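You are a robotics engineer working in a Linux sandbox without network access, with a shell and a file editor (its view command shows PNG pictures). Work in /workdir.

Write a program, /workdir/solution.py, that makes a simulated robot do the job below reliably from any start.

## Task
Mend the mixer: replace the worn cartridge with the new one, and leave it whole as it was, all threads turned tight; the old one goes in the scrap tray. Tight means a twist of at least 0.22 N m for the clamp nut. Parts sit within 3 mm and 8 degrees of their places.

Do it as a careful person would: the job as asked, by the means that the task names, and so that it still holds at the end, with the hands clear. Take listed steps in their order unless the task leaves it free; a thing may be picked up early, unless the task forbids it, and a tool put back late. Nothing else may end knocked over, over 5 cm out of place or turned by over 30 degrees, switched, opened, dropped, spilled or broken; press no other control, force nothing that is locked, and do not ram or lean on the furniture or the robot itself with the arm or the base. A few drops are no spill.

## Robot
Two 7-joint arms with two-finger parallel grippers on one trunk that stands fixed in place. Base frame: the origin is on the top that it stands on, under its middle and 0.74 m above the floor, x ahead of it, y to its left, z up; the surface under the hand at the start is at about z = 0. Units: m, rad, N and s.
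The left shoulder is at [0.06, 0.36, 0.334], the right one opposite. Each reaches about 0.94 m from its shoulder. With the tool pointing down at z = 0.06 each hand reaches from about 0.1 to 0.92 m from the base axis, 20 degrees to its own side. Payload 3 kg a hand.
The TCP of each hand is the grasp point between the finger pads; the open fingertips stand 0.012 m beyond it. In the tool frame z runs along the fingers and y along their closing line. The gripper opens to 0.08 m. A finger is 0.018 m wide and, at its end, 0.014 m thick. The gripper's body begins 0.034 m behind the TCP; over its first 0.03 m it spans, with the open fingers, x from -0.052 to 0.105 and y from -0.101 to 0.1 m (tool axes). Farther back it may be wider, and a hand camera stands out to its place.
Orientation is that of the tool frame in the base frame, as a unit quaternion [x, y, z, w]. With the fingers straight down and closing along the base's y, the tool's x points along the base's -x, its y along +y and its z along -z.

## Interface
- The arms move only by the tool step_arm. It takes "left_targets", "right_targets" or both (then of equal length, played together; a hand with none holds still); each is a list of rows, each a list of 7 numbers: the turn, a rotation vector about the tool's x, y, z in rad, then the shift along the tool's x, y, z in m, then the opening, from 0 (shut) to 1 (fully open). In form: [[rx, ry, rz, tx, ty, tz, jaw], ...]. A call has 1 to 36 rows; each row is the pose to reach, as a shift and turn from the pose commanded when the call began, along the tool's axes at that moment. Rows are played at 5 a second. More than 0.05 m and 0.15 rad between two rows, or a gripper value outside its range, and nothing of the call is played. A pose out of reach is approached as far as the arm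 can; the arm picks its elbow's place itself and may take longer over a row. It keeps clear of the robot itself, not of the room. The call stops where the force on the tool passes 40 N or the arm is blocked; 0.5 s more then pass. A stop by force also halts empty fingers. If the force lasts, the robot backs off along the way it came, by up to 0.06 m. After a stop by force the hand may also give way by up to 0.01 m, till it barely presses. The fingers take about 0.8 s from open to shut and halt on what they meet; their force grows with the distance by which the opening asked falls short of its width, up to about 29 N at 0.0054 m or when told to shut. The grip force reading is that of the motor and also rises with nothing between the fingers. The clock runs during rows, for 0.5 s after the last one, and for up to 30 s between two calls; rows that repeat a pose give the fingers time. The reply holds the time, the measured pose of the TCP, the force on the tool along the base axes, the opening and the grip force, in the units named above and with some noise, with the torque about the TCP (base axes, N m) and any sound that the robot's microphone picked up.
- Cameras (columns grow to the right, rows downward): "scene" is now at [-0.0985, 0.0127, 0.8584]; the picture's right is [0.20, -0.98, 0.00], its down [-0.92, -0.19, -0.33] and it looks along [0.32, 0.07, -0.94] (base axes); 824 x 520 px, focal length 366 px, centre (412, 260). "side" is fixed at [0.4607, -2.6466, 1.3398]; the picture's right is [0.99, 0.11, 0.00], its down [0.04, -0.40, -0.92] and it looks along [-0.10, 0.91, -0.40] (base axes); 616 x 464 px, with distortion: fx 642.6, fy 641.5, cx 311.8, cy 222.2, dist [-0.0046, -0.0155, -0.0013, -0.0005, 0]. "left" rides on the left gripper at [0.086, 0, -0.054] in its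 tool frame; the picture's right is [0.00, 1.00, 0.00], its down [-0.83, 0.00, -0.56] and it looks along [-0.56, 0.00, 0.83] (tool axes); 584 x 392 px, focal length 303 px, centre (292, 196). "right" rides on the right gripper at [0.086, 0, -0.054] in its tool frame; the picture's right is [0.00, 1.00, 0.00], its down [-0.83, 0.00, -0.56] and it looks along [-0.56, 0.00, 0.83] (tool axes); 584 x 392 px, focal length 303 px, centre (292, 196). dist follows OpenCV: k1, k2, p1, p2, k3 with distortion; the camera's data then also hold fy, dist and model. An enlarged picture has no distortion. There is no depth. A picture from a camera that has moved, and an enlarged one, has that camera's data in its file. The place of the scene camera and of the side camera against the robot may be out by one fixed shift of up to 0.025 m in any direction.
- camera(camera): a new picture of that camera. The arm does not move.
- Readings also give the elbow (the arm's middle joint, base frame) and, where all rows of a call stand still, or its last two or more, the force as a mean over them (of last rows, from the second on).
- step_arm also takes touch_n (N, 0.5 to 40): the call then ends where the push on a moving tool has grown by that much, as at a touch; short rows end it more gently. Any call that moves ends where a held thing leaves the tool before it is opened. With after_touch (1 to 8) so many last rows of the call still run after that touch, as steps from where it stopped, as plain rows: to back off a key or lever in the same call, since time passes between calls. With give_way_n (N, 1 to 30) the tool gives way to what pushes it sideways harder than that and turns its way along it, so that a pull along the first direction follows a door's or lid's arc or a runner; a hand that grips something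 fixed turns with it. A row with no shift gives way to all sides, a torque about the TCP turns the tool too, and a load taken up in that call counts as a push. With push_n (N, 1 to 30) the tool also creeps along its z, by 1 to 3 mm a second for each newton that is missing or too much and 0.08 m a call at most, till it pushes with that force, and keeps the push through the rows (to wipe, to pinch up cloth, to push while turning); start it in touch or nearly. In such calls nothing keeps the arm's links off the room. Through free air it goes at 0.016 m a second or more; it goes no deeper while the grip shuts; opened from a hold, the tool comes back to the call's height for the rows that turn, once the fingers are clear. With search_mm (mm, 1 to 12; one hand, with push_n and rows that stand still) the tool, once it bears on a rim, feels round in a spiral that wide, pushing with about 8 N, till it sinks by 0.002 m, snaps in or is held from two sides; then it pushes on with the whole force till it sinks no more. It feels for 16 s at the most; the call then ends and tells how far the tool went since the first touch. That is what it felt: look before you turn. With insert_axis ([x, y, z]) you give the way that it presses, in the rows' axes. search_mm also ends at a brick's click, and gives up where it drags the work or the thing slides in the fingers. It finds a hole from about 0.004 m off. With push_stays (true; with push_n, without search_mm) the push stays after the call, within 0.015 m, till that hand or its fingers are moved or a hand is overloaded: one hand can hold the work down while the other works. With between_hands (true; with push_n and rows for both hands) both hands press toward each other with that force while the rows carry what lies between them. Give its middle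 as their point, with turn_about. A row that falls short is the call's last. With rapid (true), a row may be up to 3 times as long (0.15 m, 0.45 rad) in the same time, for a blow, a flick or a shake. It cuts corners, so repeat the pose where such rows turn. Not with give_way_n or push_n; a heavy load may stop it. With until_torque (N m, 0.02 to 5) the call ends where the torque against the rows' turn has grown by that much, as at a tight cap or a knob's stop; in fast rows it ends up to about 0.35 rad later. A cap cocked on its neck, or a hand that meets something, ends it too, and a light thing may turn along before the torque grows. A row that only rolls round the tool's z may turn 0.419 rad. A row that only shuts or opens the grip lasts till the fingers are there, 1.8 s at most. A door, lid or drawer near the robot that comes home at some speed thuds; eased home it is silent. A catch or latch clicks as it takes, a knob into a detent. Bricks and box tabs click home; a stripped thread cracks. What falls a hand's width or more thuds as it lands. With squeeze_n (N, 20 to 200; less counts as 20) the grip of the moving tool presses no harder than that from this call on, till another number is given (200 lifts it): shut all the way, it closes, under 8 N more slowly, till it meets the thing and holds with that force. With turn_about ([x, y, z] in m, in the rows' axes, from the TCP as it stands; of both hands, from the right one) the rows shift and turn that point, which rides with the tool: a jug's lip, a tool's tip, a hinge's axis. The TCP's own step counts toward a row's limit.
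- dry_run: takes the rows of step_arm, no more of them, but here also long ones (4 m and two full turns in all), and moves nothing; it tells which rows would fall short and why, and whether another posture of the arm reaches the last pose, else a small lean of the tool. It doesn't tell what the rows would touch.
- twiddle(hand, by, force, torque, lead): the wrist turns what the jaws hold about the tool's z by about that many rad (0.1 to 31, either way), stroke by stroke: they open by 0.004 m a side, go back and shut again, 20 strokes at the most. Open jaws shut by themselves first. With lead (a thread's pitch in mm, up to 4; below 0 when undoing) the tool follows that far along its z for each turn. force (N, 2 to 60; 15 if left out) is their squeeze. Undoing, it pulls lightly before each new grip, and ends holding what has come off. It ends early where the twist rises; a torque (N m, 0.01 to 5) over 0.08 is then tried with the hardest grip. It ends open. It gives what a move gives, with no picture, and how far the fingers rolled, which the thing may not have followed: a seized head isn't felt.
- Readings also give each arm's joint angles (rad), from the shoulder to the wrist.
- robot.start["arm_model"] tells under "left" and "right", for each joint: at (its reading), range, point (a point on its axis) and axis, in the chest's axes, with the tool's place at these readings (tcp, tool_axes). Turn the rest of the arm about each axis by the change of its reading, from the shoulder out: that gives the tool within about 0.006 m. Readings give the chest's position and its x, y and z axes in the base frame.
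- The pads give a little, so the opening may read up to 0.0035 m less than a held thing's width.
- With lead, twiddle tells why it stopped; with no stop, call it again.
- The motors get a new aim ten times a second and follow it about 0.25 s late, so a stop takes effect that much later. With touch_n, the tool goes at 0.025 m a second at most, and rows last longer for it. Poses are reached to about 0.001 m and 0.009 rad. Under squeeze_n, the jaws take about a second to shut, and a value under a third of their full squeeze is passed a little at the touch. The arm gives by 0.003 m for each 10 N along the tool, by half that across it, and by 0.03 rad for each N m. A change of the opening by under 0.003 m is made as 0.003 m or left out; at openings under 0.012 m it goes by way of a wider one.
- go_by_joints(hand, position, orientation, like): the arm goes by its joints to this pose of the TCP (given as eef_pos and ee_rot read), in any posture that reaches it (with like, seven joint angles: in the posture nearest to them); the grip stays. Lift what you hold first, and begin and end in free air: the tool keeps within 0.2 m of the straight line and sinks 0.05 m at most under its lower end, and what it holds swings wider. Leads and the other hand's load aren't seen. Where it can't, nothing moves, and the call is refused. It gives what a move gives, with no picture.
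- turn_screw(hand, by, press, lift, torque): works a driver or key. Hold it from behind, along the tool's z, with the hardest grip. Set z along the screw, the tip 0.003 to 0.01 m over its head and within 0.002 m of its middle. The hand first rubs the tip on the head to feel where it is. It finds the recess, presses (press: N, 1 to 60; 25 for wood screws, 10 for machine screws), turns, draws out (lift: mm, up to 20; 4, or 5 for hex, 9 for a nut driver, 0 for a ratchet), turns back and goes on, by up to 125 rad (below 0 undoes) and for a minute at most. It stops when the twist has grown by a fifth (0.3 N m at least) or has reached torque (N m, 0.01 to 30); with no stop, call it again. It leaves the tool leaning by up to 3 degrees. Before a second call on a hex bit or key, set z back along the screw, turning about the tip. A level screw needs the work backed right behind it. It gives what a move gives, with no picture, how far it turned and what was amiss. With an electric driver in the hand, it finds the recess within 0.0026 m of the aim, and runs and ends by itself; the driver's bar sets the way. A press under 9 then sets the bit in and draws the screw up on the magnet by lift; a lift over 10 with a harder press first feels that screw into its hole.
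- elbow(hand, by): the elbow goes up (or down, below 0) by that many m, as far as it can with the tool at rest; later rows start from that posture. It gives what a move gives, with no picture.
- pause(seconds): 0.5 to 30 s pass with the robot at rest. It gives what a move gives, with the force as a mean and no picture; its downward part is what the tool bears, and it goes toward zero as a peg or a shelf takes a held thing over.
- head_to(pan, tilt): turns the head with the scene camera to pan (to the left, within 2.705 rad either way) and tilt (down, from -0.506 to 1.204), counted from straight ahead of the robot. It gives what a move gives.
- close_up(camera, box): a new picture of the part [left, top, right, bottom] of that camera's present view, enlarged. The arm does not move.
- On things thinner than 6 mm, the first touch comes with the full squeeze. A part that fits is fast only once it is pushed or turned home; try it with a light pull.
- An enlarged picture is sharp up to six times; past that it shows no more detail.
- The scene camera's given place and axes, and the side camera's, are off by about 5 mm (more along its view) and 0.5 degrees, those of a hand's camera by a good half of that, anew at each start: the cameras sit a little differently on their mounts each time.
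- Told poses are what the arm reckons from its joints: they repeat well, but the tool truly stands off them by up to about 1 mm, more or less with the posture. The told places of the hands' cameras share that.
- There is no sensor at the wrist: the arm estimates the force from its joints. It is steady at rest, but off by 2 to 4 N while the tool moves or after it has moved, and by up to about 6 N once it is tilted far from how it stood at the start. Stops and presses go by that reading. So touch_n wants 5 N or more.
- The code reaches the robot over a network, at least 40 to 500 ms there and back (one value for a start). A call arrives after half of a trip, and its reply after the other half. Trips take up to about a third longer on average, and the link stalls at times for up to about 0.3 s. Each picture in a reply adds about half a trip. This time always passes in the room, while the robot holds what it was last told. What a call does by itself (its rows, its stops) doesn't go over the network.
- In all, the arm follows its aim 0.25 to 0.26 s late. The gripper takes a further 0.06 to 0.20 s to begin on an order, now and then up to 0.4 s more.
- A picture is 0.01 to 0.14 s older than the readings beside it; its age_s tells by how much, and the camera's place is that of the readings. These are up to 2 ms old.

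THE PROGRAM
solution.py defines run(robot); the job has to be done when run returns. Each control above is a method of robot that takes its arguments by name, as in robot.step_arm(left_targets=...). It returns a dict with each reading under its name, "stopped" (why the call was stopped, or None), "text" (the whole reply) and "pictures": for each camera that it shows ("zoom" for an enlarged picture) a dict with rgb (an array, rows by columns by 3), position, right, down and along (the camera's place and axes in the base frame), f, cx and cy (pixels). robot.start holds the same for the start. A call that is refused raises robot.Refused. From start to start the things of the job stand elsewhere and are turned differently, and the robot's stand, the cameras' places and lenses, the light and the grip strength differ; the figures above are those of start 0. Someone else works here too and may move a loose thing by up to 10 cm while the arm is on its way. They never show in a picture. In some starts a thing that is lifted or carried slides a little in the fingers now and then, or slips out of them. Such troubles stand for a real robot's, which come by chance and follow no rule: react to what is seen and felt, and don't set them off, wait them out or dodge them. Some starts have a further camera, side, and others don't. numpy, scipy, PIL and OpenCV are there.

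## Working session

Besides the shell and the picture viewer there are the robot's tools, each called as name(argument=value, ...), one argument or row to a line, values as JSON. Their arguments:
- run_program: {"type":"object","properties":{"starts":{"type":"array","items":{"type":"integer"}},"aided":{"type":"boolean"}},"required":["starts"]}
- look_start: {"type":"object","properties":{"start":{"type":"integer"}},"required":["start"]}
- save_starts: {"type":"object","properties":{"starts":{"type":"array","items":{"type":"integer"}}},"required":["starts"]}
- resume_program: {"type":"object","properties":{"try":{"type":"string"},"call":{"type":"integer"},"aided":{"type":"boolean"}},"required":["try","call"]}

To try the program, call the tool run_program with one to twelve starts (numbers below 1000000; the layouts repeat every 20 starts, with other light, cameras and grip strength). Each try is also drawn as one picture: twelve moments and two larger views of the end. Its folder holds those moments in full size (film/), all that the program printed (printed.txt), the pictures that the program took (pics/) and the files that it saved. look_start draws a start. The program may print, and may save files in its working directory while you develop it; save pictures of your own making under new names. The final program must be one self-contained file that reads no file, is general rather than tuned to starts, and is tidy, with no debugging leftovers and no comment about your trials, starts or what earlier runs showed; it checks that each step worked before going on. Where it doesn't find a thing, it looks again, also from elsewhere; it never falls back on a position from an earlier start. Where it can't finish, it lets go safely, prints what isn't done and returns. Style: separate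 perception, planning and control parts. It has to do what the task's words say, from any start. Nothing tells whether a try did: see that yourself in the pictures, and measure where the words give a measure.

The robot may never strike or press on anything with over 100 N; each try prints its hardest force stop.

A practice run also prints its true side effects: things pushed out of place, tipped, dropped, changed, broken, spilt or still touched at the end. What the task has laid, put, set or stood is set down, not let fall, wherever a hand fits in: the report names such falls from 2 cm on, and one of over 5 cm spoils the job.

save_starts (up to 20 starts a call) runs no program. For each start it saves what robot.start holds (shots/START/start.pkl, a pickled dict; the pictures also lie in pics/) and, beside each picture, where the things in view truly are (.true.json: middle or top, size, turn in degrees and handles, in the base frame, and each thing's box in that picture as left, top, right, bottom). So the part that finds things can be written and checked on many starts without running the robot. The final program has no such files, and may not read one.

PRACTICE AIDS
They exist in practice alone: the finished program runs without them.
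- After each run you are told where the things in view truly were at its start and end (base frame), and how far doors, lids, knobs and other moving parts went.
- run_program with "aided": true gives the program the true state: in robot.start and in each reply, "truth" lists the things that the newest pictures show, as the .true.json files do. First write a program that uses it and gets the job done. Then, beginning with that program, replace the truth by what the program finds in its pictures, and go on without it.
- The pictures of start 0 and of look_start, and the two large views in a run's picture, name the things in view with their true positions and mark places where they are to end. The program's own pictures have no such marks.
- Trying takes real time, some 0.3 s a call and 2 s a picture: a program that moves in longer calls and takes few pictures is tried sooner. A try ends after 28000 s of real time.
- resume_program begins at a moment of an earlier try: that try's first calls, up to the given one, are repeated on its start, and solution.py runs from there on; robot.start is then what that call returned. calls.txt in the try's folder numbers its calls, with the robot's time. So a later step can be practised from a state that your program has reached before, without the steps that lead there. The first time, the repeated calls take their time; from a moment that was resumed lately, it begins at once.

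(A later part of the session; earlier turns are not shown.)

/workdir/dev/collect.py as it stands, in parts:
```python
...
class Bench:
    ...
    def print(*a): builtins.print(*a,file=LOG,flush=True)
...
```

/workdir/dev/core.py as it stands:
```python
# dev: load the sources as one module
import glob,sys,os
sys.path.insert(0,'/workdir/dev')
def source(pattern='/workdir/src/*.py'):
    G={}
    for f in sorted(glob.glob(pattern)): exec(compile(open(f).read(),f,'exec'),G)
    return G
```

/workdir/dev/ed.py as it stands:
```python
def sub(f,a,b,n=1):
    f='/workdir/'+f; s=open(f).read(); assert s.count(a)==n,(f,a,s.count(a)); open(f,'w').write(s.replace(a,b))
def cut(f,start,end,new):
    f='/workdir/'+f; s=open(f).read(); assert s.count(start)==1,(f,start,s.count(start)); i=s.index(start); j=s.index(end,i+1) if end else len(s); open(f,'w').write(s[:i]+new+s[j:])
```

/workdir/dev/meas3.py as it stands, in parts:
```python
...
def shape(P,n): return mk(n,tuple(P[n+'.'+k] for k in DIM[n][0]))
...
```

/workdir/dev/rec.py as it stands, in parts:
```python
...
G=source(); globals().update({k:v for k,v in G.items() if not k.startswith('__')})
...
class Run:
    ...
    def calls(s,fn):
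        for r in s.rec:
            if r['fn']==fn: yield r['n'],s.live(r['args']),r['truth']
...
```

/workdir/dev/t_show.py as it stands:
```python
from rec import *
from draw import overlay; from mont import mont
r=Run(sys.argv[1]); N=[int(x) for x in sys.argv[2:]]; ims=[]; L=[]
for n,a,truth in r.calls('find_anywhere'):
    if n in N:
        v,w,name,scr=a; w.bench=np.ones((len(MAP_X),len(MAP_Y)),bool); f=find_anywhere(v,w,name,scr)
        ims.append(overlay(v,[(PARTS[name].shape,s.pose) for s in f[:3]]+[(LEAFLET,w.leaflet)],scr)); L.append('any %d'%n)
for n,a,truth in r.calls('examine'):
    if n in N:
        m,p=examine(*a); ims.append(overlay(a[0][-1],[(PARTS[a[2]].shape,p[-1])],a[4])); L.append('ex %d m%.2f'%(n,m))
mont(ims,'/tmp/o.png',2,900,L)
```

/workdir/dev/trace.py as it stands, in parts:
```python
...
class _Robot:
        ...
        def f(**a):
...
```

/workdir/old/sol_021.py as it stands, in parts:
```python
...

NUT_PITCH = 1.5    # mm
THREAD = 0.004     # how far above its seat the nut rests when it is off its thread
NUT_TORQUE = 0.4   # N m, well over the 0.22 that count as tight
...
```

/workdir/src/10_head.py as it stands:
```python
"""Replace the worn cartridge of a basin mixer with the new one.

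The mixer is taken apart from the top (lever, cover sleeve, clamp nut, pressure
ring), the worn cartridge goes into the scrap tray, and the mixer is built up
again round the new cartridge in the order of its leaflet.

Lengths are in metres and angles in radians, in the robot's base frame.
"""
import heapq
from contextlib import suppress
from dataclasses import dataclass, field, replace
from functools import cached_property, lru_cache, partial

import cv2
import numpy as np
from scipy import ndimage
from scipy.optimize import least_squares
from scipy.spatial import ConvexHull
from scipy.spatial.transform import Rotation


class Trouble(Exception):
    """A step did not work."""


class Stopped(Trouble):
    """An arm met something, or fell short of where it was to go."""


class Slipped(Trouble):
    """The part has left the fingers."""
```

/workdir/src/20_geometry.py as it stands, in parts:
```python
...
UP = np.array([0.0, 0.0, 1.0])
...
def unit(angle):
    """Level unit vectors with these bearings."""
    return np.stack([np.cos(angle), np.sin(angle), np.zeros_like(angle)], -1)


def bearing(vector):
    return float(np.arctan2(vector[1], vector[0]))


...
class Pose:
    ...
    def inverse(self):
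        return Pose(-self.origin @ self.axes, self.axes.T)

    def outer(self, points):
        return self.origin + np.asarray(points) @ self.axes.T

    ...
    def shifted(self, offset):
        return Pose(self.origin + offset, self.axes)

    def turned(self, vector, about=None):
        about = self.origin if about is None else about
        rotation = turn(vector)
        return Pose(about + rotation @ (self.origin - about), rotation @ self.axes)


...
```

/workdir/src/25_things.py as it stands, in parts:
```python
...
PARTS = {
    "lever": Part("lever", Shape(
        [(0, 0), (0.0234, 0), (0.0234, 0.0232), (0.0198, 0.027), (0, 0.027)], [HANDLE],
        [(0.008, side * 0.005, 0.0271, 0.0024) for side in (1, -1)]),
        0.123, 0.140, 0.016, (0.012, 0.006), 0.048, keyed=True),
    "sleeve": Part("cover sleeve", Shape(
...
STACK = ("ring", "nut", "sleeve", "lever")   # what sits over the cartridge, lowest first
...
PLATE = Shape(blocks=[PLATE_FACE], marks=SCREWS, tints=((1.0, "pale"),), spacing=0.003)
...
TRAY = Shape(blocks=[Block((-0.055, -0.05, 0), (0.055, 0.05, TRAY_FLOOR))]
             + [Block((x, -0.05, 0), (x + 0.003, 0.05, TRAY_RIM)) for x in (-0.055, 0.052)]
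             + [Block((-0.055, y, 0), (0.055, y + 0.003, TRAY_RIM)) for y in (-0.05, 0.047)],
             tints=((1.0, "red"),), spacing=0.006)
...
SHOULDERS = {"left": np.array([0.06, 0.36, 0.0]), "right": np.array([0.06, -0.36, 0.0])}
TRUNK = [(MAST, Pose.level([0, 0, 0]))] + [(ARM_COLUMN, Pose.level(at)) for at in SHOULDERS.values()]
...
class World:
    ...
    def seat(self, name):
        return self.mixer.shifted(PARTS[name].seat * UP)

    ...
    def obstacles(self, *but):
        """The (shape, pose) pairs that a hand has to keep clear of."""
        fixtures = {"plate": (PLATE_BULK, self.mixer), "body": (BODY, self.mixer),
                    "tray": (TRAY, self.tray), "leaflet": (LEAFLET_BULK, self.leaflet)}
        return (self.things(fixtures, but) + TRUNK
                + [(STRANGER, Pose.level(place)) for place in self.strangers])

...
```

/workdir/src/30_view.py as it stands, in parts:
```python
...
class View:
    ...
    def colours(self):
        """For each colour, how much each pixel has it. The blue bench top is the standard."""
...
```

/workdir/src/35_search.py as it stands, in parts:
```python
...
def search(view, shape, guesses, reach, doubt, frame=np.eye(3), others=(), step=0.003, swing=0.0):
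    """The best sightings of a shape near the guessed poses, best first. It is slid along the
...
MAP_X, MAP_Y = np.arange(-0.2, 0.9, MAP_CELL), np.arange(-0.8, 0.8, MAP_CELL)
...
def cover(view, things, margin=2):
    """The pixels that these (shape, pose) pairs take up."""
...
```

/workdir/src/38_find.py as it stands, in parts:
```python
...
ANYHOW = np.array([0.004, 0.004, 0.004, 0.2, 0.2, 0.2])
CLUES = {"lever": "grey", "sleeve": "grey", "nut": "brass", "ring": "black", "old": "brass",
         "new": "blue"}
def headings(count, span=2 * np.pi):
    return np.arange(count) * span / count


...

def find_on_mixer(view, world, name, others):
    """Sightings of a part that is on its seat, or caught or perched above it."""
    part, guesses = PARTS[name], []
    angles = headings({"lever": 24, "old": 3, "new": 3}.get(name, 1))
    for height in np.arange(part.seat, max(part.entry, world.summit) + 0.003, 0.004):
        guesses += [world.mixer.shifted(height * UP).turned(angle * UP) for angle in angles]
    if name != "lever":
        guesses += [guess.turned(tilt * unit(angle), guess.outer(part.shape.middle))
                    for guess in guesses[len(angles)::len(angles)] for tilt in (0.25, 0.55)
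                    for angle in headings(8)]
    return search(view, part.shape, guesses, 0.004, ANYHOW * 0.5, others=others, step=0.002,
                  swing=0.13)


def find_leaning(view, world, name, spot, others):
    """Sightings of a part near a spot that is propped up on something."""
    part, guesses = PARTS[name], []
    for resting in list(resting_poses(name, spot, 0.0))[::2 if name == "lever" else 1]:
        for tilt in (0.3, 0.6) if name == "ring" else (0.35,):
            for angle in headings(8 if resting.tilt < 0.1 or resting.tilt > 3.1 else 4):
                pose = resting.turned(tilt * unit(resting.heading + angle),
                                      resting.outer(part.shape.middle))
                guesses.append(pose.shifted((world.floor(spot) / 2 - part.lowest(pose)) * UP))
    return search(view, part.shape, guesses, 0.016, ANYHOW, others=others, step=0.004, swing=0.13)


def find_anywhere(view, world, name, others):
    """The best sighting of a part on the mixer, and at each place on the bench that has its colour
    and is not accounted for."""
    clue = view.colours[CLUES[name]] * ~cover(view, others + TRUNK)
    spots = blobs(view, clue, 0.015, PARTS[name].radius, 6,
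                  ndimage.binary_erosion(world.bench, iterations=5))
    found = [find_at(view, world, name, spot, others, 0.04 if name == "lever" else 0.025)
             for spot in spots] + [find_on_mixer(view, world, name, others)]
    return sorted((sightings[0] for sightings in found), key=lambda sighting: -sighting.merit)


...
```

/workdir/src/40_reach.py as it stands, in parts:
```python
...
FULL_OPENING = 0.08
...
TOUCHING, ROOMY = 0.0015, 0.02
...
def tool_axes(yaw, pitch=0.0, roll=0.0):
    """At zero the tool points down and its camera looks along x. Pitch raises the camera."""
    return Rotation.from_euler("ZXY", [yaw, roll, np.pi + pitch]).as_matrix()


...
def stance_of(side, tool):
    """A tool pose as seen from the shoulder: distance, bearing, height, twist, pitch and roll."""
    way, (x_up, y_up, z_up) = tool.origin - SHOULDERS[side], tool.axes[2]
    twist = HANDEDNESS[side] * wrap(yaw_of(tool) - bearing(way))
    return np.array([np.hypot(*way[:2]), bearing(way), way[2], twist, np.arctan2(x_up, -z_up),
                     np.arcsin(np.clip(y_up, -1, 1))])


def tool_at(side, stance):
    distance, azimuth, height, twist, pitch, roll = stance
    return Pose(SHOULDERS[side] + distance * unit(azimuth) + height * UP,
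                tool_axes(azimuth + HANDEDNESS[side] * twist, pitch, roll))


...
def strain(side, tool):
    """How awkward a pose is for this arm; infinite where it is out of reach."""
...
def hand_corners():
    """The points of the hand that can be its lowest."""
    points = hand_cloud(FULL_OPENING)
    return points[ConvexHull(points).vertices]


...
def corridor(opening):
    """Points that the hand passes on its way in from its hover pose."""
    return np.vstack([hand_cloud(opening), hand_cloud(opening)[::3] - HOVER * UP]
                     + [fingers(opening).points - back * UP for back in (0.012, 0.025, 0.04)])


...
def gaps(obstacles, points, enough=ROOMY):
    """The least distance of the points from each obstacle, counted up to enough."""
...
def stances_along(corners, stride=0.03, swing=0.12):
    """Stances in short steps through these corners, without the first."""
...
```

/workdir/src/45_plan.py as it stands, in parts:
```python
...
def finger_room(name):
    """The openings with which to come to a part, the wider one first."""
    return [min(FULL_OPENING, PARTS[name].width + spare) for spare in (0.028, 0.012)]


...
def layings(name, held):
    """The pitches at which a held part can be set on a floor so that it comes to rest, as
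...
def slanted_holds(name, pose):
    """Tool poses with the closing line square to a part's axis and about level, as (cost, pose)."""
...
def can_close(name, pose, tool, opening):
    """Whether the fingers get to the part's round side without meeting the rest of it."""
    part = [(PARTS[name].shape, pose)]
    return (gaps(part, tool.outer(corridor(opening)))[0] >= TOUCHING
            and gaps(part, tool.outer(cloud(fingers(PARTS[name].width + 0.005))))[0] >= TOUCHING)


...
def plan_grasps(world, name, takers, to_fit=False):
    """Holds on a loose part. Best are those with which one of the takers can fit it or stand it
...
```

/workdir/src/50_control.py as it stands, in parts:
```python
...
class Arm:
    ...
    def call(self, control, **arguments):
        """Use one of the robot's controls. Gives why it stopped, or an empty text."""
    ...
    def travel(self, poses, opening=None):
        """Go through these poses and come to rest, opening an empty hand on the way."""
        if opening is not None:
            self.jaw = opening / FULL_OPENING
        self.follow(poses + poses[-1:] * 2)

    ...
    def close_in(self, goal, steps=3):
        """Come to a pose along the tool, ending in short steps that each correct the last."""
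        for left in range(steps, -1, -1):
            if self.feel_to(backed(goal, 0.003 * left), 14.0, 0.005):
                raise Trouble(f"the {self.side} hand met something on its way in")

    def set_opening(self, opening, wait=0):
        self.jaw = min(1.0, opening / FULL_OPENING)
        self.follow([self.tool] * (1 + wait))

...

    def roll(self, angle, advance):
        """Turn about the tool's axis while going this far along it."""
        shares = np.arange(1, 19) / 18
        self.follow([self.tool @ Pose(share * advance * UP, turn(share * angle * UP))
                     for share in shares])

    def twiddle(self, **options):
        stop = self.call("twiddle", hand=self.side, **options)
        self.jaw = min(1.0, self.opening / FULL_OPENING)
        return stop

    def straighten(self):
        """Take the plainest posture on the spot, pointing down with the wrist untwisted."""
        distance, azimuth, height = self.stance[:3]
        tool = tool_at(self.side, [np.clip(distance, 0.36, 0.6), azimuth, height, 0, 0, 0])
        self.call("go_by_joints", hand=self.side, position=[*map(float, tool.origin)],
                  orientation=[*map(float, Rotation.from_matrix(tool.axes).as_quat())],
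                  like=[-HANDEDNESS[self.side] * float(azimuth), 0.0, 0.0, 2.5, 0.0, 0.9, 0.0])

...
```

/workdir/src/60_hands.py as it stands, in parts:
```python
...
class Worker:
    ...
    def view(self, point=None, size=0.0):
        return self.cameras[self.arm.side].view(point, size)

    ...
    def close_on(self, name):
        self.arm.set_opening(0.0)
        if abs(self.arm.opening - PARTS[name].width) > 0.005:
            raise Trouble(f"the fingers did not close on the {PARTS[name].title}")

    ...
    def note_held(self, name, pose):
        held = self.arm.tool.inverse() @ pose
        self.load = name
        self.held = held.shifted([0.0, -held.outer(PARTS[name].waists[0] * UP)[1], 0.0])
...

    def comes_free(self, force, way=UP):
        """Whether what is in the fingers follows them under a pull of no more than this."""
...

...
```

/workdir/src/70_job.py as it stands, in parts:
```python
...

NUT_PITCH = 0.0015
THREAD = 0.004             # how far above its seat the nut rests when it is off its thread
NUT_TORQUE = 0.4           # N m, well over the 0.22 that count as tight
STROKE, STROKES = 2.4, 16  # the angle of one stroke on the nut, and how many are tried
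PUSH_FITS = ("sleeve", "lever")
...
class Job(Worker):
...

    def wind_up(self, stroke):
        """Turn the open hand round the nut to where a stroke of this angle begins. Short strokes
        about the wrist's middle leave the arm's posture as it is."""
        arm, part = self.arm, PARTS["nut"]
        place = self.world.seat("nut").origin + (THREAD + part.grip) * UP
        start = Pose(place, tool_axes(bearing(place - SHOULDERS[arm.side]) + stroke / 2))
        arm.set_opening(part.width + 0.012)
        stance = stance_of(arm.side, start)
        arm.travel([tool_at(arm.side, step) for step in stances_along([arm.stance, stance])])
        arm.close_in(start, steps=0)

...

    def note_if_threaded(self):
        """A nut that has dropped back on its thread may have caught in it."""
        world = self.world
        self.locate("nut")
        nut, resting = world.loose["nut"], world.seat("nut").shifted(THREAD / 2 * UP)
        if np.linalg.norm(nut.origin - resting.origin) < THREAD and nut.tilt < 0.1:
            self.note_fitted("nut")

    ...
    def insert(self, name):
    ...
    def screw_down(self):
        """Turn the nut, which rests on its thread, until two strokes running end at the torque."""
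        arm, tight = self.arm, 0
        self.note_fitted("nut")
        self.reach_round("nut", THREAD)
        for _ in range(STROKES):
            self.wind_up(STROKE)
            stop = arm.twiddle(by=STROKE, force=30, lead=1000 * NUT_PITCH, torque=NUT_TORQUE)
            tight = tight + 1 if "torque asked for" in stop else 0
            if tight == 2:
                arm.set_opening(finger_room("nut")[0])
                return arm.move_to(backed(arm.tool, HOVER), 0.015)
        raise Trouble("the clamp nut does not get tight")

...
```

```bash
cd /workdir && for s in 0 4; do echo; grep -n "no hand gets there" runs/025_start$s/log.txt | head -2; n=$(grep -n "no hand gets there" runs/025_start$s/log.txt | head -1 | cut -d: -f1); sed -n "$((n-22)),$((n+4))p" runs/025_start$s/log.txt | sed 's/  */ /g' | cut -c1-200; done
```

```text
183: 328  627.6      !! go no hand gets there
187: 330  632.8      !! go no hand gets there
 299 575.1 = go right [146.4 134.8 48.9] twist,pitch,roll [-31. -0. 0.]
 300 575.1 = find_again new m0.64(0.64,0.96,1.00) at[146.4 134.9 -0.1] tilt 0 ERR[-0.1 -0.5 -0.1] dh 0.4 (true tilt 0)
 308 586.4 = find_in_hand m0.54(0.54,1.00,0.85)
 308 586.4 = check_hold new [-0.8 -0. 48.9] lean -0.4 o 0.0232 at[146.7 134.6 80. ] tilt 0 ERR[ 0.2 0.2 -0. ] dh 0.4 (true tilt 0)
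 308 586.4 > insert new
 311 592.5 DROPPED new [275.9 7.9 162.6]
 311 592.5 !! go (dropped for practice)
 311 592.5 > recover
 313 595.4 > fit new
 313 595.4 > pick_up new
 313 595.4 > hunt new [275.9 8. 162.6]
 315 598.9 = go right [275.9 8. 240. ] twist,pitch,roll [105. -0. 0.]
 316 598.9 = find_anywhere new m0.20 [288. -8. 82.] t31 TRUE [0.205, 0.13, 0.019] 90
 316 598.9 > survey
 320 608.5 = find_tray m0.50(0.50,0.77,1.00) [ 167.9 -141.4 0. ] true [0.168, -0.143, 0.004]
 321 608.5 = find_anywhere new m0.56 [234. 109. 21.] t90 | m0.20 [291. 9. 77.] t29 TRUE [0.205, 0.13, 0.019] 90
 321 608.5 > inspect new [205.4 129.6 19.1]
 324 621.8 = go right [205.4 129.6 130.2] twist,pitch,roll [28. -0. 0.]
 325 621.8 = examine new 1 m0.46 at[232.2 108.5 19.9] tilt 89 ERR~[-1.6 -1.2 -0.4] (true tilt 90)
 327 627.6 = go right [203.4 128.8 113.6] twist,pitch,roll [-84. -0. 0.]
 328 627.6 = examine new 2 m0.58 at[233.7 109. 17.6] tilt 90 ERR~[ 0.4 -0. -3.2] (true tilt 90)
 328 627.6 = inspect at[233.6 109. 17.6] tilt 90 ERR~[ 0.3 -0.1 -3.2] (true tilt 90)
 328 627.6 !! go no hand gets there
 328 627.6 > recover
 330 632.8 > fit new
 330 632.8 > pick_up new
 330 632.8 !! go no hand gets there

141: 252  497.0      !! go no hand gets there
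147: 258  512.9      !! go no hand gets there
 222 442.8 = find_tray m0.55(0.55,0.85,1.00) [ 248.3 -165.8 0. ] true [0.25, -0.165, 0.004]
 225 452.9 = go right [281.5 100.3 117. ] twist,pitch,roll [25. -0. 0.]
 233 464.0 = find_in_hand m0.55(0.55,0.99,0.80)
 233 464.0 = check_hold old [ 0.3 0.5 49.9] lean 0.1 o 0.0228 at[281.2 100.4 113.9] tilt 0 ERR[-0.3 0.4 -1.1] (true tilt 0)
 233 464.0 > put_in_tray
 235 466.9 . step_arm heard: thud [286.7 -56.9 163.4] [-1.3, 0.5, 0.5] 
 236 468.3 DROPPED old [286.7 -56.9 163.3]
 236 468.3 !! go (dropped for practice)
 236 468.3 > recover
 238 471.2 > scrap
 238 471.2 > survey
 242 477.9 = find_tray m0.55(0.55,0.88,1.00) [ 248.9 -166.7 -0. ] true [0.25, -0.166, 0.004]
 242 477.9 > pick_up old
 242 477.9 > hunt old [286.7 -56.8 163.3]
 245 485.7 = go right [286.7 -56.8 240. ] twist,pitch,roll [31. -0. -0.]
 246 485.7 = find_anywhere old m0.61 [289. -57. 20.] t90 | m0.61 [289. -57. 20.] t90 | m0.14 [294. 105. 78.] t33 TRUE [0.258, -0.073, 0.019] 90
 246 485.7 > inspect old [257. -72.6 19. ]
 248 491.5 = go right [257. -72.6 130.2] twist,pitch,roll [33. -0. -0.]
 249 491.5 = examine old 1 m0.50 at[287.7 -57.9 19.6] tilt 89 ERR~[-2. -0.3 -0.3] (true tilt 90)
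 251 497.0 = go right [256. -73.3 113.7] twist,pitch,roll [-57. -0. 0.]
 252 497.0 = examine old 2 m0.39 at[289.9 -58.2 18.2] tilt 91 ERR~[-0.3 0.6 -3. ] (true tilt 90)
 252 497.0 = inspect at[290. -58.2 18.2] tilt 91 ERR~[-0.3 0.6 -3. ] (true tilt 90)
 252 497.0 !! go no hand gets there
 252 497.0 > recover
 254 505.7 > scrap
 254 505.7 > survey
 258 512.9 = find_tray m0.54(0.54,0.88,1.00) [ 248.9 -166.4 0. ] true [0.25, -0.166, 0.004]
```

```bash
cd /workdir/dev && cat > t_why.py <<'E'
from rec import *
import collections
r=Run(sys.argv[1]); N=int(sys.argv[2])
for n,a,truth in r.calls('plan_grasps'):
    if n==N:
        w,name,takers=a[:3]
        print(name,takers,a[3:]); 
        for k,p in w.loose.items(): print(k,p.origin*1000,np.degrees(p.tilt).round(),np.degrees(p.heading).round())
        print('mixer',w.mixer.origin*1000,'tray',w.tray.origin*1000,'leaflet',w.leaflet.origin*1000,'str',w.strangers)
        import time; t=time.time(); ms=list(plan_grasps(*a)); print(len(ms),'moves',time.time()-t)
        for m in ms[:10]: print(m.side,m.tool.origin*1000,np.degrees(stance_of(m.side,m.tool)[3:]).round(),m.opening)
        pose=w.loose[name]; C=collections.Counter(); obstacles=w.obstacles(name)
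        names={id(v.shape):k for k,v in PARTS.items()}; names.update({id(v):k for k,v in G.items() if isinstance(v,Shape)})
        for cost,tool in slanted_holds(name,pose):
            if tool.outer(hand_corners())[:,2].min()<TOUCHING: C['low']+=1; continue
            held=tool.inverse()@pose
            if not layings(name,held): C['nolay']+=1; continue
            for side in SHOULDERS:
                if strain(side,tool)==np.inf: C['reach']+=1; continue
                o=finger_room(name)[1]
                if not can_close(name,pose,tool,o): C['close']+=1; continue
                pts=tool.outer(corridor(o))
                g=gaps(obstacles,pts)
                bad=tuple(names.get(id(obstacles[i][0])) for i in np.flatnonzero(g<TOUCHING))
                C[('hit',)+bad+(('floor',) if pts[:,2].min()<TOUCHING else ())]+=1
        print(C); break
E
python t_why.py 025_start0 328; python t_why.py 025_start4 252
```

```text
new ['right'] [True]
lever [295.2 152.3  -0.1] 0.0 176.0
sleeve [ 351.6 -112.8    0.4] 1.0 4.0
nut [379.8 120.2  -0.1] 0.0 91.0
ring [356.  -25.   -0.5] 0.0 7.0
old [ 132.1 -154.9   20.7] 90.0 -74.0
new [233.6 109.   17.6] 90.0 52.0
mixer [281.9  -0.1   0. ] tray [ 167.9 -141.4    0. ] leaflet [454.2 -65.9   2.5] str []
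0 moves 0.5168678760528564
Counter({'low': 764, 'reach': 243, 'close': 100, ('hit', 'lever'): 81, ('hit', 'lever', 'ARM_COLUMN'): 60, ('hit', 'lever', 'PLATE_BULK'): 2, ('hit', 'lever', 'BODY'): 2})
old ['right', 'left'] [False]
new [364.4 132.7  -0. ] 0.0 115.0
lever [516.6 124.2  33.7] 122.0 85.0
sleeve [369.3  73.2  32.7] 179.0 173.0
nut [ 245.  -319.2   23.8] 90.0 92.0
ring [305.  -29.2  18.5] 90.0 94.0
old [290.  -58.2  18.2] 91.0 110.0
mixer [281.5 100.3   0. ] tray [ 248.9 -166.7   -0. ] leaflet [546.2 -11.1   2.4] str []
0 moves 0.8171727657318115
Counter({'low': 764, ('hit', 'TRAY'): 207, 'reach': 148, 'close': 100, ('hit', 'ring', 'TRAY'): 18, ('hit', 'TRAY', 'ARM_COLUMN'): 15})
```

```bash
cd /workdir && python - <<'E'
import sys; sys.path.insert(0,'dev')
from PIL import Image
import glob
ims=[Image.open(f'runs/025_start{s}/film.png').crop((0,600,640,1000)) for s in (0,4,7)]
W=Image.new('RGB',(1280,800))
for i,im in enumerate(ims): W.paste(im.crop((150,80,470,280)).resize((640,400)),((i%2)*640,(i//2)*400))
W.save('/tmp/o.png')
E
```

```text
(no output)
```

View /tmp/o.png

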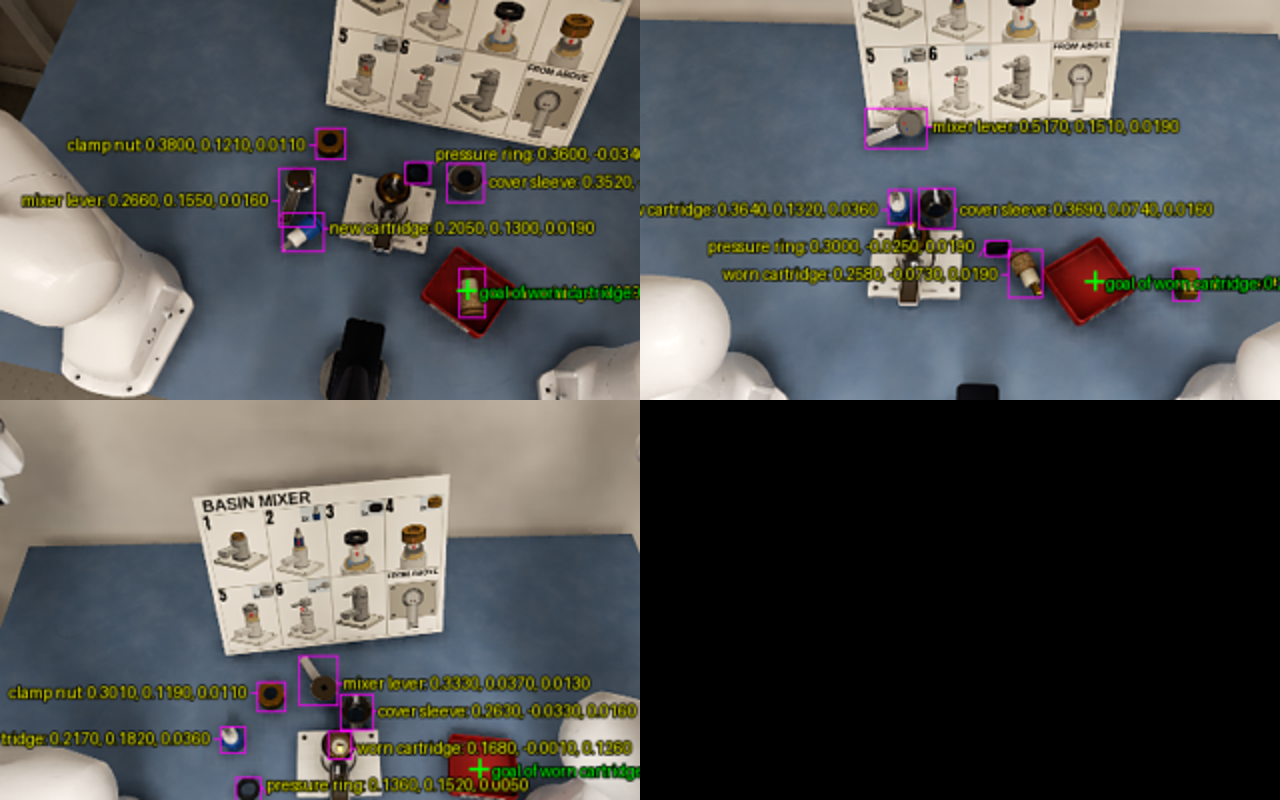

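```bash
cd /workdir && sed -n 76,110p runs/025_start7/calls.txt | cut -c1-220; W=220 ./lg 024_start7 "unscrew|passed its limit|blocked|twiddle" | head -30; cat dev/p_roll.py | head -50; W=220 ./lg 023_start7 "twiddle|limit" | head -30
```

```text
76 141.9 s step_arm
77 142.7 s step_arm
78 143.6 s step_arm
79 145.8 s step_arm
80 146.6 s step_arm
81 147.6 s step_arm
82 148.3 s step_arm
83 150.5 s step_arm
84 150.6 s dry_run
85 153.0 s step_arm
86 156.3 s step_arm
87 157.1 s step_arm
88 157.9 s step_arm
89 158.7 s step_arm
90 159.6 s step_arm
91 161.8 s step_arm
92 162.6 s step_arm
93 164.0 s step_arm
94 167.6 s step_arm
95 168.7 s step_arm
96 171.3 s step_arm
97 171.4 s dry_run
98 172.5 s step_arm
99 175.9 s step_arm
100 176.7 s step_arm
101 177.5 s step_arm
102 178.2 s step_arm
103 179.2 s step_arm
104 183.2 s step_arm
105 184.0 s step_arm
106 185.7 s step_arm
107 189.8 s step_arm
108 190.9 s step_arm
109 192.7 s step_arm
110 197.6 s step_arm
## 024_start7
 66 112.2 > unscrew
 71 119.6 . step_arm stopped in row 6 (right hand): the force on the tool passed its limit at 64 N (the readings are from after the [182.5 0.7 110.3] [5.5, 10.3, -17.3] 
 71 119.6 !! unscrew the right hand was stopped: stopped in row 6 (right hand): the force on the tool passed its limit at 64 N (the readings are from after the stop); the commanded pose is now the measured one
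 72 120.2 . pause stopped (right hand): the force on the tool passed its limit at 56 N (the readings are from after the stop); t [182.5 0.7 110.3] [-3.1, -7.1, 15.5] 
 80 131.0 > unscrew
 307 533.8 . twiddle fingers rolled: 2.409 [182.4 0.6 109.8] [1.6, -0.4, 0.5] [0.756, 0.003, 0.485, 2.791, -0.01, 0.346, 1.206]
 311 548.8 . twiddle fingers rolled: 2.409 [182. 0.5 109.2] [1.2, -0.4, 1.0] [0.74, 0.007, 0.503, 2.791, -0.021, 0.342, 1.213]
 315 563.7 . twiddle fingers rolled: 2.409 [182.6 0.6 110.1] [1.3, -1.6, -0.5] [0.712, 0.005, 0.531, 2.789, 0.007, 0.349, 1.19]
 319 578.5 . twiddle fingers rolled: 2.409 [182.9 0.7 111.1] [0.1, -0.5, -1.1] [0.681, 0.002, 0.56, 2.786, -0.007, 0.356, 1.196]
 323 593.4 . twiddle fingers rolled: 2.409 [181.5 0.3 110.7] [2.0, -0.8, -0.1] [0.661, 0.002, 0.583, 2.789, 0.0, 0.353, 1.203]
 328 609.1 . twiddle fingers rolled: 2.409 [182. 0.8 111.5] [2.4, -2.1, -1.4] [0.646, 0.002, 0.6, 2.784, 0.009, 0.365, 1.189]
 332 624.5 . twiddle fingers rolled: 2.409 [182.3 0.6 109.8] [-0.4, -0.4, -1.8] [0.649, 0.007, 0.592, 2.789, -0.009, 0.346, 1.206]
 337 649.6 . twiddle the twist at the wrist rose to the torque asked for fingers rolled: 1.833 [182.1 0.8 109.5] [0.5, -0.3, -1.7] [0.634, 0.007, 0.607, 2.791, -0.01, 0.342, 0.056]
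 341 667.5 . twiddle the twist at the wrist rose to the torque asked for fingers rolled: 0.017 [181.3 0.8 110.4] [0.3, -0.3, -1.5] [0.627, 0.003, 0.618, 2.787, -0.021, 0.353, -1.112]
 368 715.8 . twiddle the twist at the wrist rose to the torque asked for fingers rolled: 0.017 [181.6 0.7 110.1] [2.0, -1.7, -1.5] [0.621, 0.005, 0.623, 2.789, -0.009, 0.349, -1.136]
 372 731.7 . twiddle the twist at the wrist rose to the torque asked for fingers rolled: 0.017 [182.1 0.3 109.8] [-0.4, -2.2, -1.3] [0.62, 0.007, 0.621, 2.789, -0.016, 0.347, -1.134]
def run(robot):
    robot=_Robot(robot); job=Job(robot); W=job.world
    for _,step in list(job.steps())[:3]: job.persist(step)
    move=job.go(plan_removals(W,'right','nut',job.arm.tool)); arm=job.arm; arm.close_in(move.tool)
    axis=move.tool.origin.copy(); st=stance_of('right',move.tool)
    def at(tw,z): s=st.copy(); s[3]=tw; s[2]=z; return tool_at('right',s)
    def say(tag,rep): log(tag,(np.array(rep['right_eef_pos'])-axis)*1000,rep['right_contact_force'],rep['right_wrist_torque'],rep['right_joint angles'],rep['right_opening'],(rep['stopped'] or '')[:70])
    def roll(tag,to,z,step=.3,**k):
        a=arm.stance[3]; n=int(abs(to-a)/step)+1; z0=arm.tool.origin[2]
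        rep=robot.step_arm(**arm.rows([at(t,zz) for t,zz in zip(np.linspace(a,to,n+1)[1:],np.linspace(z0,z,n+1)[1:])]),**k); arm.read(rep); say(tag,rep)
    z=axis[2]
    for t in (.8,1.5,.9,.3,-.3,-.9,-1.5,-.6,.3,1.2): roll('open',t,z)
    for k in range(3):
        arm.set_opening(0.); 
        if k==0:
            for t in (.9,.6,.3,0,-.3,-.6,-.9,-1.2): z+=.0015*.3/6.283; roll('grip',t,z)
        else: z+=.0015*2.4/6.283; roll('gripL',-1.2,z,step=(.15,.3)[k-1])
        arm.set_opening(.058); roll('back',1.2,z,.4)
    for k in range(2):
        rep=robot.twiddle(hand='right',by=-1.5,force=30,lead=-1.5); arm.read(rep); say('twid',rep); arm.jaw=.058/.08
        roll('back',1.2,arm.tool.origin[2],.4)
    arm.move_to(arm.tool.shifted(.08*UP))
## 023_start7
 96 162.3 . twiddle fingers rolled: -1.501 [181.9 -1. 108.4] [-0.7, -1.2, 0.6] [0.466, 0.009, 0.773, 2.794, -0.014, 0.339, -0.29]
 98 171.3 . twiddle fingers rolled: -1.501 [182.1 0.2 109.3] [0.3, -0.6, -1.2] [0.49, 0.007, 0.75, 2.793, -0.01, 0.34, -0.293]
```

```bash
cd /workdir && awk '{d=$2-p; p=$2; if($1>=183 && $1<=248) printf "%s:%.1f ", $1, d}' runs/025_start7/calls.txt; echo; for s in 0 3 4 5 6; do echo -n "$s: "; W=220 ./lg 025_start$s | awk '/> unscrew/{n=0;f=1} f&&/TOUCH/{n++} f&&/find_in_hand/{printf "%d ",n; f=0}'; echo; done;  for s in 1 13 7; do echo -n "$s: "; W=220 ./lg 024_start$s | awk '/> unscrew/{n=0;f=1} f&&/TOUCH/{n++} f&&/find_in_hand/{printf "%d ",n; f=0}'; echo; done; grep -h "twiddle" runs/022_start{2,8,9,13}/log.txt | sed 's/  */ /g' | cut -c1-230 | head -20
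```

```text
183:0.8 184:1.1 185:4.0 186:0.8 187:1.6 188:4.2 189:1.0 190:1.4 191:4.9 192:0.8 193:1.7 194:4.1 195:1.0 196:1.8 197:5.0 198:0.8 199:1.7 200:4.1 201:1.1 202:1.4 203:4.9 204:0.8 205:1.5 206:4.1 207:1.1 208:1.0 209:4.9 210:0.8 211:1.5 212:4.2 213:1.2 214:2.2 215:5.0 216:0.8 217:1.6 218:4.1 219:1.2 220:1.4 221:5.0 222:0.7 223:1.5 224:4.3 225:1.2 226:1.0 227:4.9 228:0.8 229:0.8 230:1.4 231:4.2 232:1.1 233:1.0 234:4.9 235:0.8 236:1.5 237:4.1 238:1.3 239:0.9 240:5.0 241:0.8 242:0.8 243:1.6 244:4.3 245:2.0 246:1.9 247:1.6 248:0.1 
0: 7 0 
3: 7 
4: 7 
5: 7 
6: 7 
1: 7 
13: 7 
7: 7 
 80 213.7 . twiddle fingers rolled: -16.755 [281.5 99.9 110.7] [0.1, 0.3, -1.5] [0.049, 0.565, 1.03, 2.306, -0.82, 0.698, -3.374]
 81 245.8 . twiddle it has come off its thread and is still held fingers rolled: -6.283 [281.2 99.1 117.7] [-0.8, 1.5, -2.3] [-0.003, 0.585, 1.087, 2.306, -0.841, 0.733, -3.363]
 213 532.6 . twiddle fingers rolled: 17.279 [281.8 99.4 105.9] [-0.1, 1.5, 1.1] [0.951, 0.297, 0.161, 2.354, -0.098, 0.508, 1.735]
 214 556.7 . twiddle the twist at the wrist rose to the torque asked for fingers rolled: 1.222 [282.7 100.8 105.3] [-0.5, -0.7, 0.0] [0.7, 0.323, 0.396, 2.347, -0.248, 0.517, 0.4]
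 82 225.9 . twiddle fingers rolled: -16.581 [282.2 0.3 112.4] [0.8, -0.5, 0.9] [-0.45, 0.545, 1.328, 2.583, -0.988, 0.653, -3.375]
 83 280.3 . twiddle it turns too hard, or the strokes slip, at about 0.74 N m fingers rolled: -6.789 [281.1 1.5 114.1] [-1.1, -1.0, 1.7] [0.033, 0.152, 0.932, 2.648, -0.284, 0.414, -0.881]
 84 294.5 . twiddle the force on the tool passed its limit at 40 N (the readings are from after the stop); the commanded pose is n fingers rolled: -1.536 [280.6 -0. 115.1] [0.2, -1.3, 2.3] [-0.264, 0.253, 1.19, 2.635, -0.548, 0.46
 247 675.9 . twiddle fingers rolled: 15.778 [281.8 0.5 106. ] [-2.3, -2.2, 1.3] [0.447, 0.127, 0.538, 2.656, -0.182, 0.374, -0.49]
 248 702.7 . twiddle the twist at the wrist rose to the torque asked for fingers rolled: 2.321 [282. 0.2 106. ] [-0.1, -2.6, 1.2] [0.377, 0.134, 0.602, 2.653, -0.195, 0.382, -0.946]
 67 222.4 . twiddle fingers rolled: -16.424 [282.3 -1.4 110. ] [0.7, 1.2, 0.1] [-0.351, 0.394, 1.246, 2.602, -0.784, 0.553, -3.513]
 68 240.3 . twiddle it has come off its thread and is still held fingers rolled: -3.142 [282. -0.7 115.1] [1.6, -1.4, -1.1] [-0.433, 0.476, 1.323, 2.59, -0.888, 0.623, -3.442]
 240 681.7 . twiddle fingers rolled: 16.93 [282.3 0.5 105.8] [0.9, 1.0, 1.0] [0.716, 0.113, 0.284, 2.656, -0.096, 0.37, 1.812]
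 241 706.9 . twiddle the twist at the wrist rose to the torque asked for fingers rolled: 1.501 [282.3 -0.9 105.8] [1.9, 1.7, 0.4] [0.429, 0.129, 0.552, 2.655, -0.176, 0.38, -0.524]
 68 197.3 . twiddle fingers rolled: -13.456 [281.6 150. 109.4] [-0.3, 0.6, -0.1] [0.159, 0.7, 1.009, 2.136, -0.869, 0.799, -3.332]
 69 229.9 . twiddle it has come off its thread and is still held fingers rolled: -6.283 [281.5 150.5 115.4] [-0.4, -1.2, -0.7] [0.134, 0.705, 1.04, 2.138, -0.883, 0.817, -3.32]
```

```bash
cd /workdir/dev && cat worlds.py t_erect.py t_plan.py | cut -c1-260; cat ed.py draw.py mont.py | cut -c1-200
```

```text
from core import source
import numpy as np, json, glob, time, itertools
G=source('/workdir/src/[1234]*.py'); globals().update(G)
np.set_printoptions(suppress=True,precision=3,linewidth=170)
def world_of(s):
    T={t['name']:t for t in json.load(open(glob.glob(f'/workdir/shots/{s}/pics/*scene.true.json')[0]))['things']}
    t=T['scrap tray']; L=T['mixer leaflet']; h=np.radians(L['yaw']+90); n=T['new cartridge']
    W=World(mixer=Pose.level([*T['cover sleeve']['centre'][:2],0],np.pi),tray=Pose.level([*t.get('top',t.get('centre'))[:2],0],np.radians(t['yaw'])),
      leaflet=Pose.level(np.array([*L['centre'][:2],0])-.0965*unit(h),h),fitted=['old',*STACK])
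    W.loose['new']=Pose.level([*n['centre'][:2],0],np.radians(n['yaw']-90))
    X,Y=np.meshgrid(MAP_X,MAP_Y,indexing='ij'); W.bare=np.minimum(.6-X,.55-abs(Y))
    return W
from worlds import *
rng=np.random.default_rng(1)
def settle_down(W,n,pose):
    c=list(resting_poses(n,pose.outer(PARTS[n].shape.middle),0.0))
    if n=='lever': return min(c,key=lambda q:np.linalg.norm(turn_between(q.axes,pose.axes)))
    if n=='ring' and pose.tilt>2.3: return c[0]
    return max(c,key=lambda q:q.axes[:,2]@pose.axes[:,2])
for n in ('lever','sleeve','nut','ring','new'):
  for ai,(ax,cnt) in enumerate(attitudes(n)):
    res=[]; t0=time.time()
    for k in range(8):
        W=world_of(rng.integers(20)); order=['new',*STACK]; W.fitted=order[:order.index(n)]; W.loose.pop('new')
        while True:
            spot=W.mixer.origin+rng.uniform(.05,.2)*unit(rng.uniform(0,6.3)); p=Pose(np.zeros(3),turn(rng.uniform(0,6.3)*UP)@ax)
            p=p.shifted([spot[0],spot[1],W.floor(spot)-PARTS[n].lowest(p)])
            if gaps(W.obstacles('plate'),p.outer(PARTS[n].shape.points)).min()>0.001: break
        W.loose[n]=p; s=''
        for i in range(5):
            g=next(plan_grasps(W,n,['right'],True),None)
            if g is None: s+=f'NOGRASP{(p.origin-W.mixer.origin)[:2].round(2)}'; break
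            held=g.tool.inverse()@W.loose[n]
            if g.side=='right' and plan_fittings(W,'right',n,held): s+='F'; break
            q=next(plan_puts(W,g.side,n,held,bench_spots(W,n,[g.side,'right']),g.tool),None)
            if q is None: s+='NOPUT'; break
            s+=f"{g.side[0]}({np.degrees(stance_of(g.side,g.tool)[4]):.0f},{np.degrees(stance_of(g.side,q.tool)[4]):.0f}>{np.degrees((q.tool@held).tilt):.0f})"
            p=W.loose[n]=settle_down(W,n,q.tool@held)
        res.append(s)
    print(n,ai,f'{(time.time()-t0)/8:.1f}s',' '.join(res),flush=True)
from worlds import *
import sys
def route(W,a,b,pts):
    r=next(plan_routes(W.obstacles(),'right',stance_of('right',a),b,pts),None)
    return -1 if r is None else round(100*max(t.origin[2] for t in r))
for s in [int(a) for a in sys.argv[1:]] or range(20):
    W=world_of(s); t0=time.time(); out=[]; now=rest_move('right').tool
    for n in (*STACK[::-1],'old'):
        m=next(plan_removals(W,'right',n,now)); held=m.tool.inverse()@W.seat(n); W.fitted.remove(n)
        tk=tray_takers(W) if n=='old' else ['right']
        p=next(plan_puts(W,'right',n,held,tray_spots(W) if n=='old' and 'right' in tk else bench_spots(W,n,{'right',tk[0]}),m.tool))
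        h=route(W,m.tool.shifted(.06*UP),backed(p.tool,HOVER),hand_cloud(.06)); c=crowding_of(W.obstacles(),p)
        W.loose[n]=p.tool@held; now=p.tool
        out.append(f"{n[0]}{(W.loose[n].origin[:2]*100).round().astype(int)}h{h}c{c*100:.0f}")
    t1=time.time(); W.loose['old']=W.tray.shifted(.004*UP)
    for n in ('new',*STACK):
        g=next(plan_grasps(W,n,['right'],True)); held=g.tool.inverse()@W.loose[n]
        out.append(f"{g.side[0]}{len(plan_fittings(W,g.side,n,held))}/{crowding_of(W.obstacles(n),g):.2f}")
        del W.loose[n]; W.fitted.append(n)
    print(s,*out,[x[0] for x in tk],f'{t1-t0:.1f} {time.time()-t1:.1f}s')
def sub(f,a,b,n=1):
    f='/workdir/'+f; s=open(f).read(); assert s.count(a)==n,(f,a,s.count(a)); open(f,'w').write(s.replace(a,b))
def cut(f,start,end,new):
    f='/workdir/'+f; s=open(f).read(); assert s.count(start)==1,(f,start,s.count(start)); i=s.index(start); j=s.index(end,i+1) if end else len(s); open(f,'w').write(s[:i]+new+s[j:])
import numpy as np, cv2
def overlay(view,items,others=(),zoom=2,col=(0,255,0),img=None):
    im=cv2.resize(view.rgb,None,fx=zoom,fy=zoom,interpolation=cv2.INTER_CUBIC) if img is None else img
    for shape,pose in items:
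        _,px,n=view.outline(shape,pose,others)
        for p in px: cv2.circle(im,tuple(np.round(((p+.5)*zoom-.5)*8).astype(int)),8,col,-1,cv2.LINE_AA,3)
    return im
import sys,glob
from PIL import Image, ImageDraw
def mont(files,out,cols=2,w=640,labels=None):
    ims=[Image.open(f).convert('RGB') if isinstance(f,str) else Image.fromarray(f) for f in files]
    ims=[i.resize((w,int(i.height*w/i.width)),Image.LANCZOS) for i in ims]
    h=max(i.height for i in ims); rows=(len(ims)+cols-1)//cols
    M=Image.new('RGB',(w*cols,h*rows))
    for k,i in enumerate(ims):
        t=labels[k] if labels else (files[k].split('/')[-1] if isinstance(files[k],str) else str(k))
        ImageDraw.Draw(i).text((3,3),t,fill=(255,255,0))
        M.paste(i,(k%cols*w,k//cols*h))
    M.save(out)
if __name__=='__main__':
    mont(sys.argv[4:],sys.argv[1],int(sys.argv[2]),int(sys.argv[3]))
```

```bash
cd /workdir
python - <<'E'
import sys; sys.path.insert(0,'dev')
from ed import *
cut('src/70_job.py','    def wind_up(self, stroke):','    def note_if_threaded','''    def turn_nut(self, angle, torque):
        """One stroke on the nut, with the open hand round it before and after. Gives why it ended.
        Short strokes about the wrist's middle leave the arm's posture as it is."""
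        arm, part = self.arm, PARTS["nut"]
        place = self.world.seat("nut").origin + (THREAD + part.grip) * UP
        start = Pose(place, tool_axes(bearing(place - SHOULDERS[arm.side]) + angle / 2))
        stances = stances_along([arm.stance, stance_of(arm.side, start)])
        arm.set_opening(part.width + 0.012)
        arm.travel([arm.tool] + [tool_at(arm.side, stance) for stance in stances])
        arm.close_in(start, steps=0)
        return arm.twiddle(by=angle, force=30, lead=float(np.copysign(NUT_PITCH, angle)), torque=torque)

    def unscrew(self):
        """Undo the nut stroke by stroke, until it follows a light pull."""
        for stroke in range(1, STROKES + 1):
            self.turn_nut(-STROKE, 2 * NUT_TORQUE)
            if stroke % 3 == 0:
                self.close_on("nut")
                held = self.arm.tool.inverse() @ self.world.seat("nut").shifted(THREAD * UP)
                if self.comes_free(14.0):
                    return self.note_held("nut", self.arm.tool @ held)
        raise Trouble("the clamp nut does not come off its thread")

''')
sub('src/70_job.py','''            self.wind_up(STROKE)
            stop = arm.twiddle(by=STROKE, force=30, lead=1000 * NUT_PITCH, torque=NUT_TORQUE)
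            tight = tight + 1 if "torque asked for" in stop else 0
''','''            tight = tight + 1 if twist_met(self.turn_nut(STROKE, NUT_TORQUE)) >= TIGHT else 0
''')
sub('src/70_job.py','''NUT_PITCH = 0.0015
''','''NUT_PITCH = 1.5            # mm
''')
sub('src/70_job.py','''NUT_TORQUE = 0.4           # N m, well over the 0.22 that count as tight
STROKE, STROKES = 2.4, 16 ''','''NUT_TORQUE = 0.4           # N m, what the nut is tightened with
TIGHT = 0.3                # N m, with a margin over the 0.22 that count as tight
STROKE, STROKES = 2.4, 18 ''')
sub('src/70_job.py','''        return arm.twiddle(by=angle, force=30, lead=float(np.copysign(NUT_PITCH, angle)), torque=torque)
''','''        return arm.twiddle(angle, NUT_PITCH, torque)
''')
sub('src/70_job.py','''twist_met(self.turn_nut(STROKE, NUT_TORQUE)) >= TIGHT''','''self.turn_nut(STROKE, NUT_TORQUE) >= TIGHT''')
sub('src/70_job.py','''        """One stroke on the nut, with the open hand round it before and after. Gives why it ended.
''','''        """One stroke of the hand that is round the nut. Gives the twist that ended it, if any.
''')
sub('src/70_job.py','until two strokes running end at the torque."""','until two strokes running end tight."""')
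cut('src/50_control.py','    def roll(self, angle, advance):','    def straighten','''    def twiddle(self, angle, pitch, torque):
        """Turn what is between the fingers along its thread (pitch in mm), with up to this torque.
        Gives the twist at which it stopped, or zero if it went all the way."""
        stop = self.call("twiddle", hand=self.side, by=angle, force=30, torque=torque,
                         lead=float(np.copysign(pitch, angle)))
        self.jaw = min(1.0, self.opening / FULL_OPENING)
        slipped = re.search(r"at about ([\\d.]+) N m", stop)
        return torque if "torque asked for" in stop else float(slipped[1]) if slipped else 0.0

''')
sub('src/10_head.py','import heapq\n','import heapq\nimport re\n')
sub('src/38_find.py','''    clue = view.colours[CLUES[name]] * ~cover(view, others + TRUNK)
''','''    backdrops = (TRAY,) if CLUES[name] == "grey" else (TRAY, PLATE)
    known = [thing for thing in others + TRUNK if thing[0] not in backdrops]
    clue = view.colours[CLUES[name]] * ~cover(view, known)
''')
cut('src/38_find.py','def find_on_mixer','def find_leaning','''def find_on_mixer(view, world, name, others):
    """Sightings of a part that is on its seat, or caught or perched above it. A cartridge is caught
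    by its foot, and what goes over it by its hole."""
    part, cartridge_ = PARTS[name], name not in STACK
    heights = np.arange(part.seat, max(part.entry, world.summit) + 0.003, 0.004)
    angles = headings(24 if name == "lever" else 3 if cartridge_ else 1)
    guesses = [world.mixer.shifted(height * UP).turned(angle * UP)
               for height in heights for angle in angles]
    if name != "lever":
        pivot = np.zeros(3) if cartridge_ else part.shape.middle
        guesses += [guess.turned(tilt * unit(angle), guess.outer(pivot))
                    for guess in guesses[::len(angles)][-4 if cartridge_ else 1:]
                    for tilt in (0.15, 0.35, 0.55) for angle in headings(12)]
    return search(view, part.shape, guesses, 0.004, ANYHOW * 0.5, others=others, step=0.002,
                  swing=0.13)


''')
sub('src/38_find.py','cartridge_','plugs_in',4)
E
cd dev && python t_show.py 025_start7 $(grep -E "find_anywhere old|examine old" ../runs/025_start7/log.txt | awk '{print $1}' | head -4) && python - <<'E'
from rec import *
import time
for run in ('025_start7','025_start6'):
  r=Run(run); k=0
  for n,a,truth in r.calls('find_anywhere'):
    v,w,name,scr=a
    if name!='old': continue
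    w.bench=np.ones((len(MAP_X),len(MAP_Y)),bool); t=time.time(); f=find_anywhere(v,w,name,scr)
    print(n,[f"m{s.merit:.2f} {(s.pose.outer(PARTS[name].shape.middle)*1000).round()} t{np.degrees(s.pose.tilt):.0f}" for s in f[:2]],truth['old'].get('centre'),f'{time.time()-t:.1f}s'); k+=1
    if k>7: break
E
```

```text
307 ['m0.45 [169.  -1. 125.] t30', 'm0.22 [165.  62.  19.] t90'] [0.168, -0.001, 0.126] 3.0s
315 ['m0.55 [166.  -1. 129.] t22'] [0.168, -0.001, 0.126] 1.3s
322 ['m0.27 [186.  -2. 135.] t9'] [0.168, -0.001, 0.126] 1.4s
325 ['m0.48 [168.  -0. 125.] t23', 'm0.20 [74. 58. 19.] t90'] [0.168, -0.001, 0.126] 2.0s
331 ['m0.47 [476. 659.  19.] t90', 'm0.26 [408. 679.  19.] t90'] [0.168, -0.001, 0.126] 2.3s
334 ['m0.22 [261. 678.  19.] t90', 'm0.22 [261. 678.  19.] t90'] [0.168, -0.001, 0.126] 2.6s
337 ['m0.46 [167.  -0. 121.] t30'] [0.168, -0.001, 0.126] 1.4s
356 ['m0.17 [170.  -8. 122.] t8'] [0.168, -0.001, 0.126] 0.9s
217 ['m0.57 [ 275. -112.   19.] t90', 'm0.57 [ 275. -112.   19.] t90'] [0.28, 0.1, 0.104] 3.5s
222 ['m0.57 [ 275. -112.   19.] t90', 'm0.56 [ 273. -111.   23.] t90'] [0.28, 0.1, 0.104] 3.5s
248 ['m0.24 [347. 105.  19.] t90', 'm0.22 [280.  91. 131.] t7'] [0.28, 0.1, 0.104] 2.1s
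255 ['m0.00 [280. 101. 103.] t0'] [0.28, 0.1, 0.104] 0.6s
258 ['m0.57 [551. 757.  19.] t90', 'm0.16 [364. 781.  19.] t90'] [0.28, 0.1, 0.104] 1.8s
261 ['m0.00 [280. 101. 103.] t0'] [0.28, 0.1, 0.104] 0.5s
264 ['m0.32 [258.  86. 121.] t31'] [0.28, 0.1, 0.104] 1.3s
267 ['m0.53 [ 273. -110.   23.] t90', 'm0.42 [ 276. -114.   19.] t90'] [0.28, 0.1, 0.104] 4.4s
```

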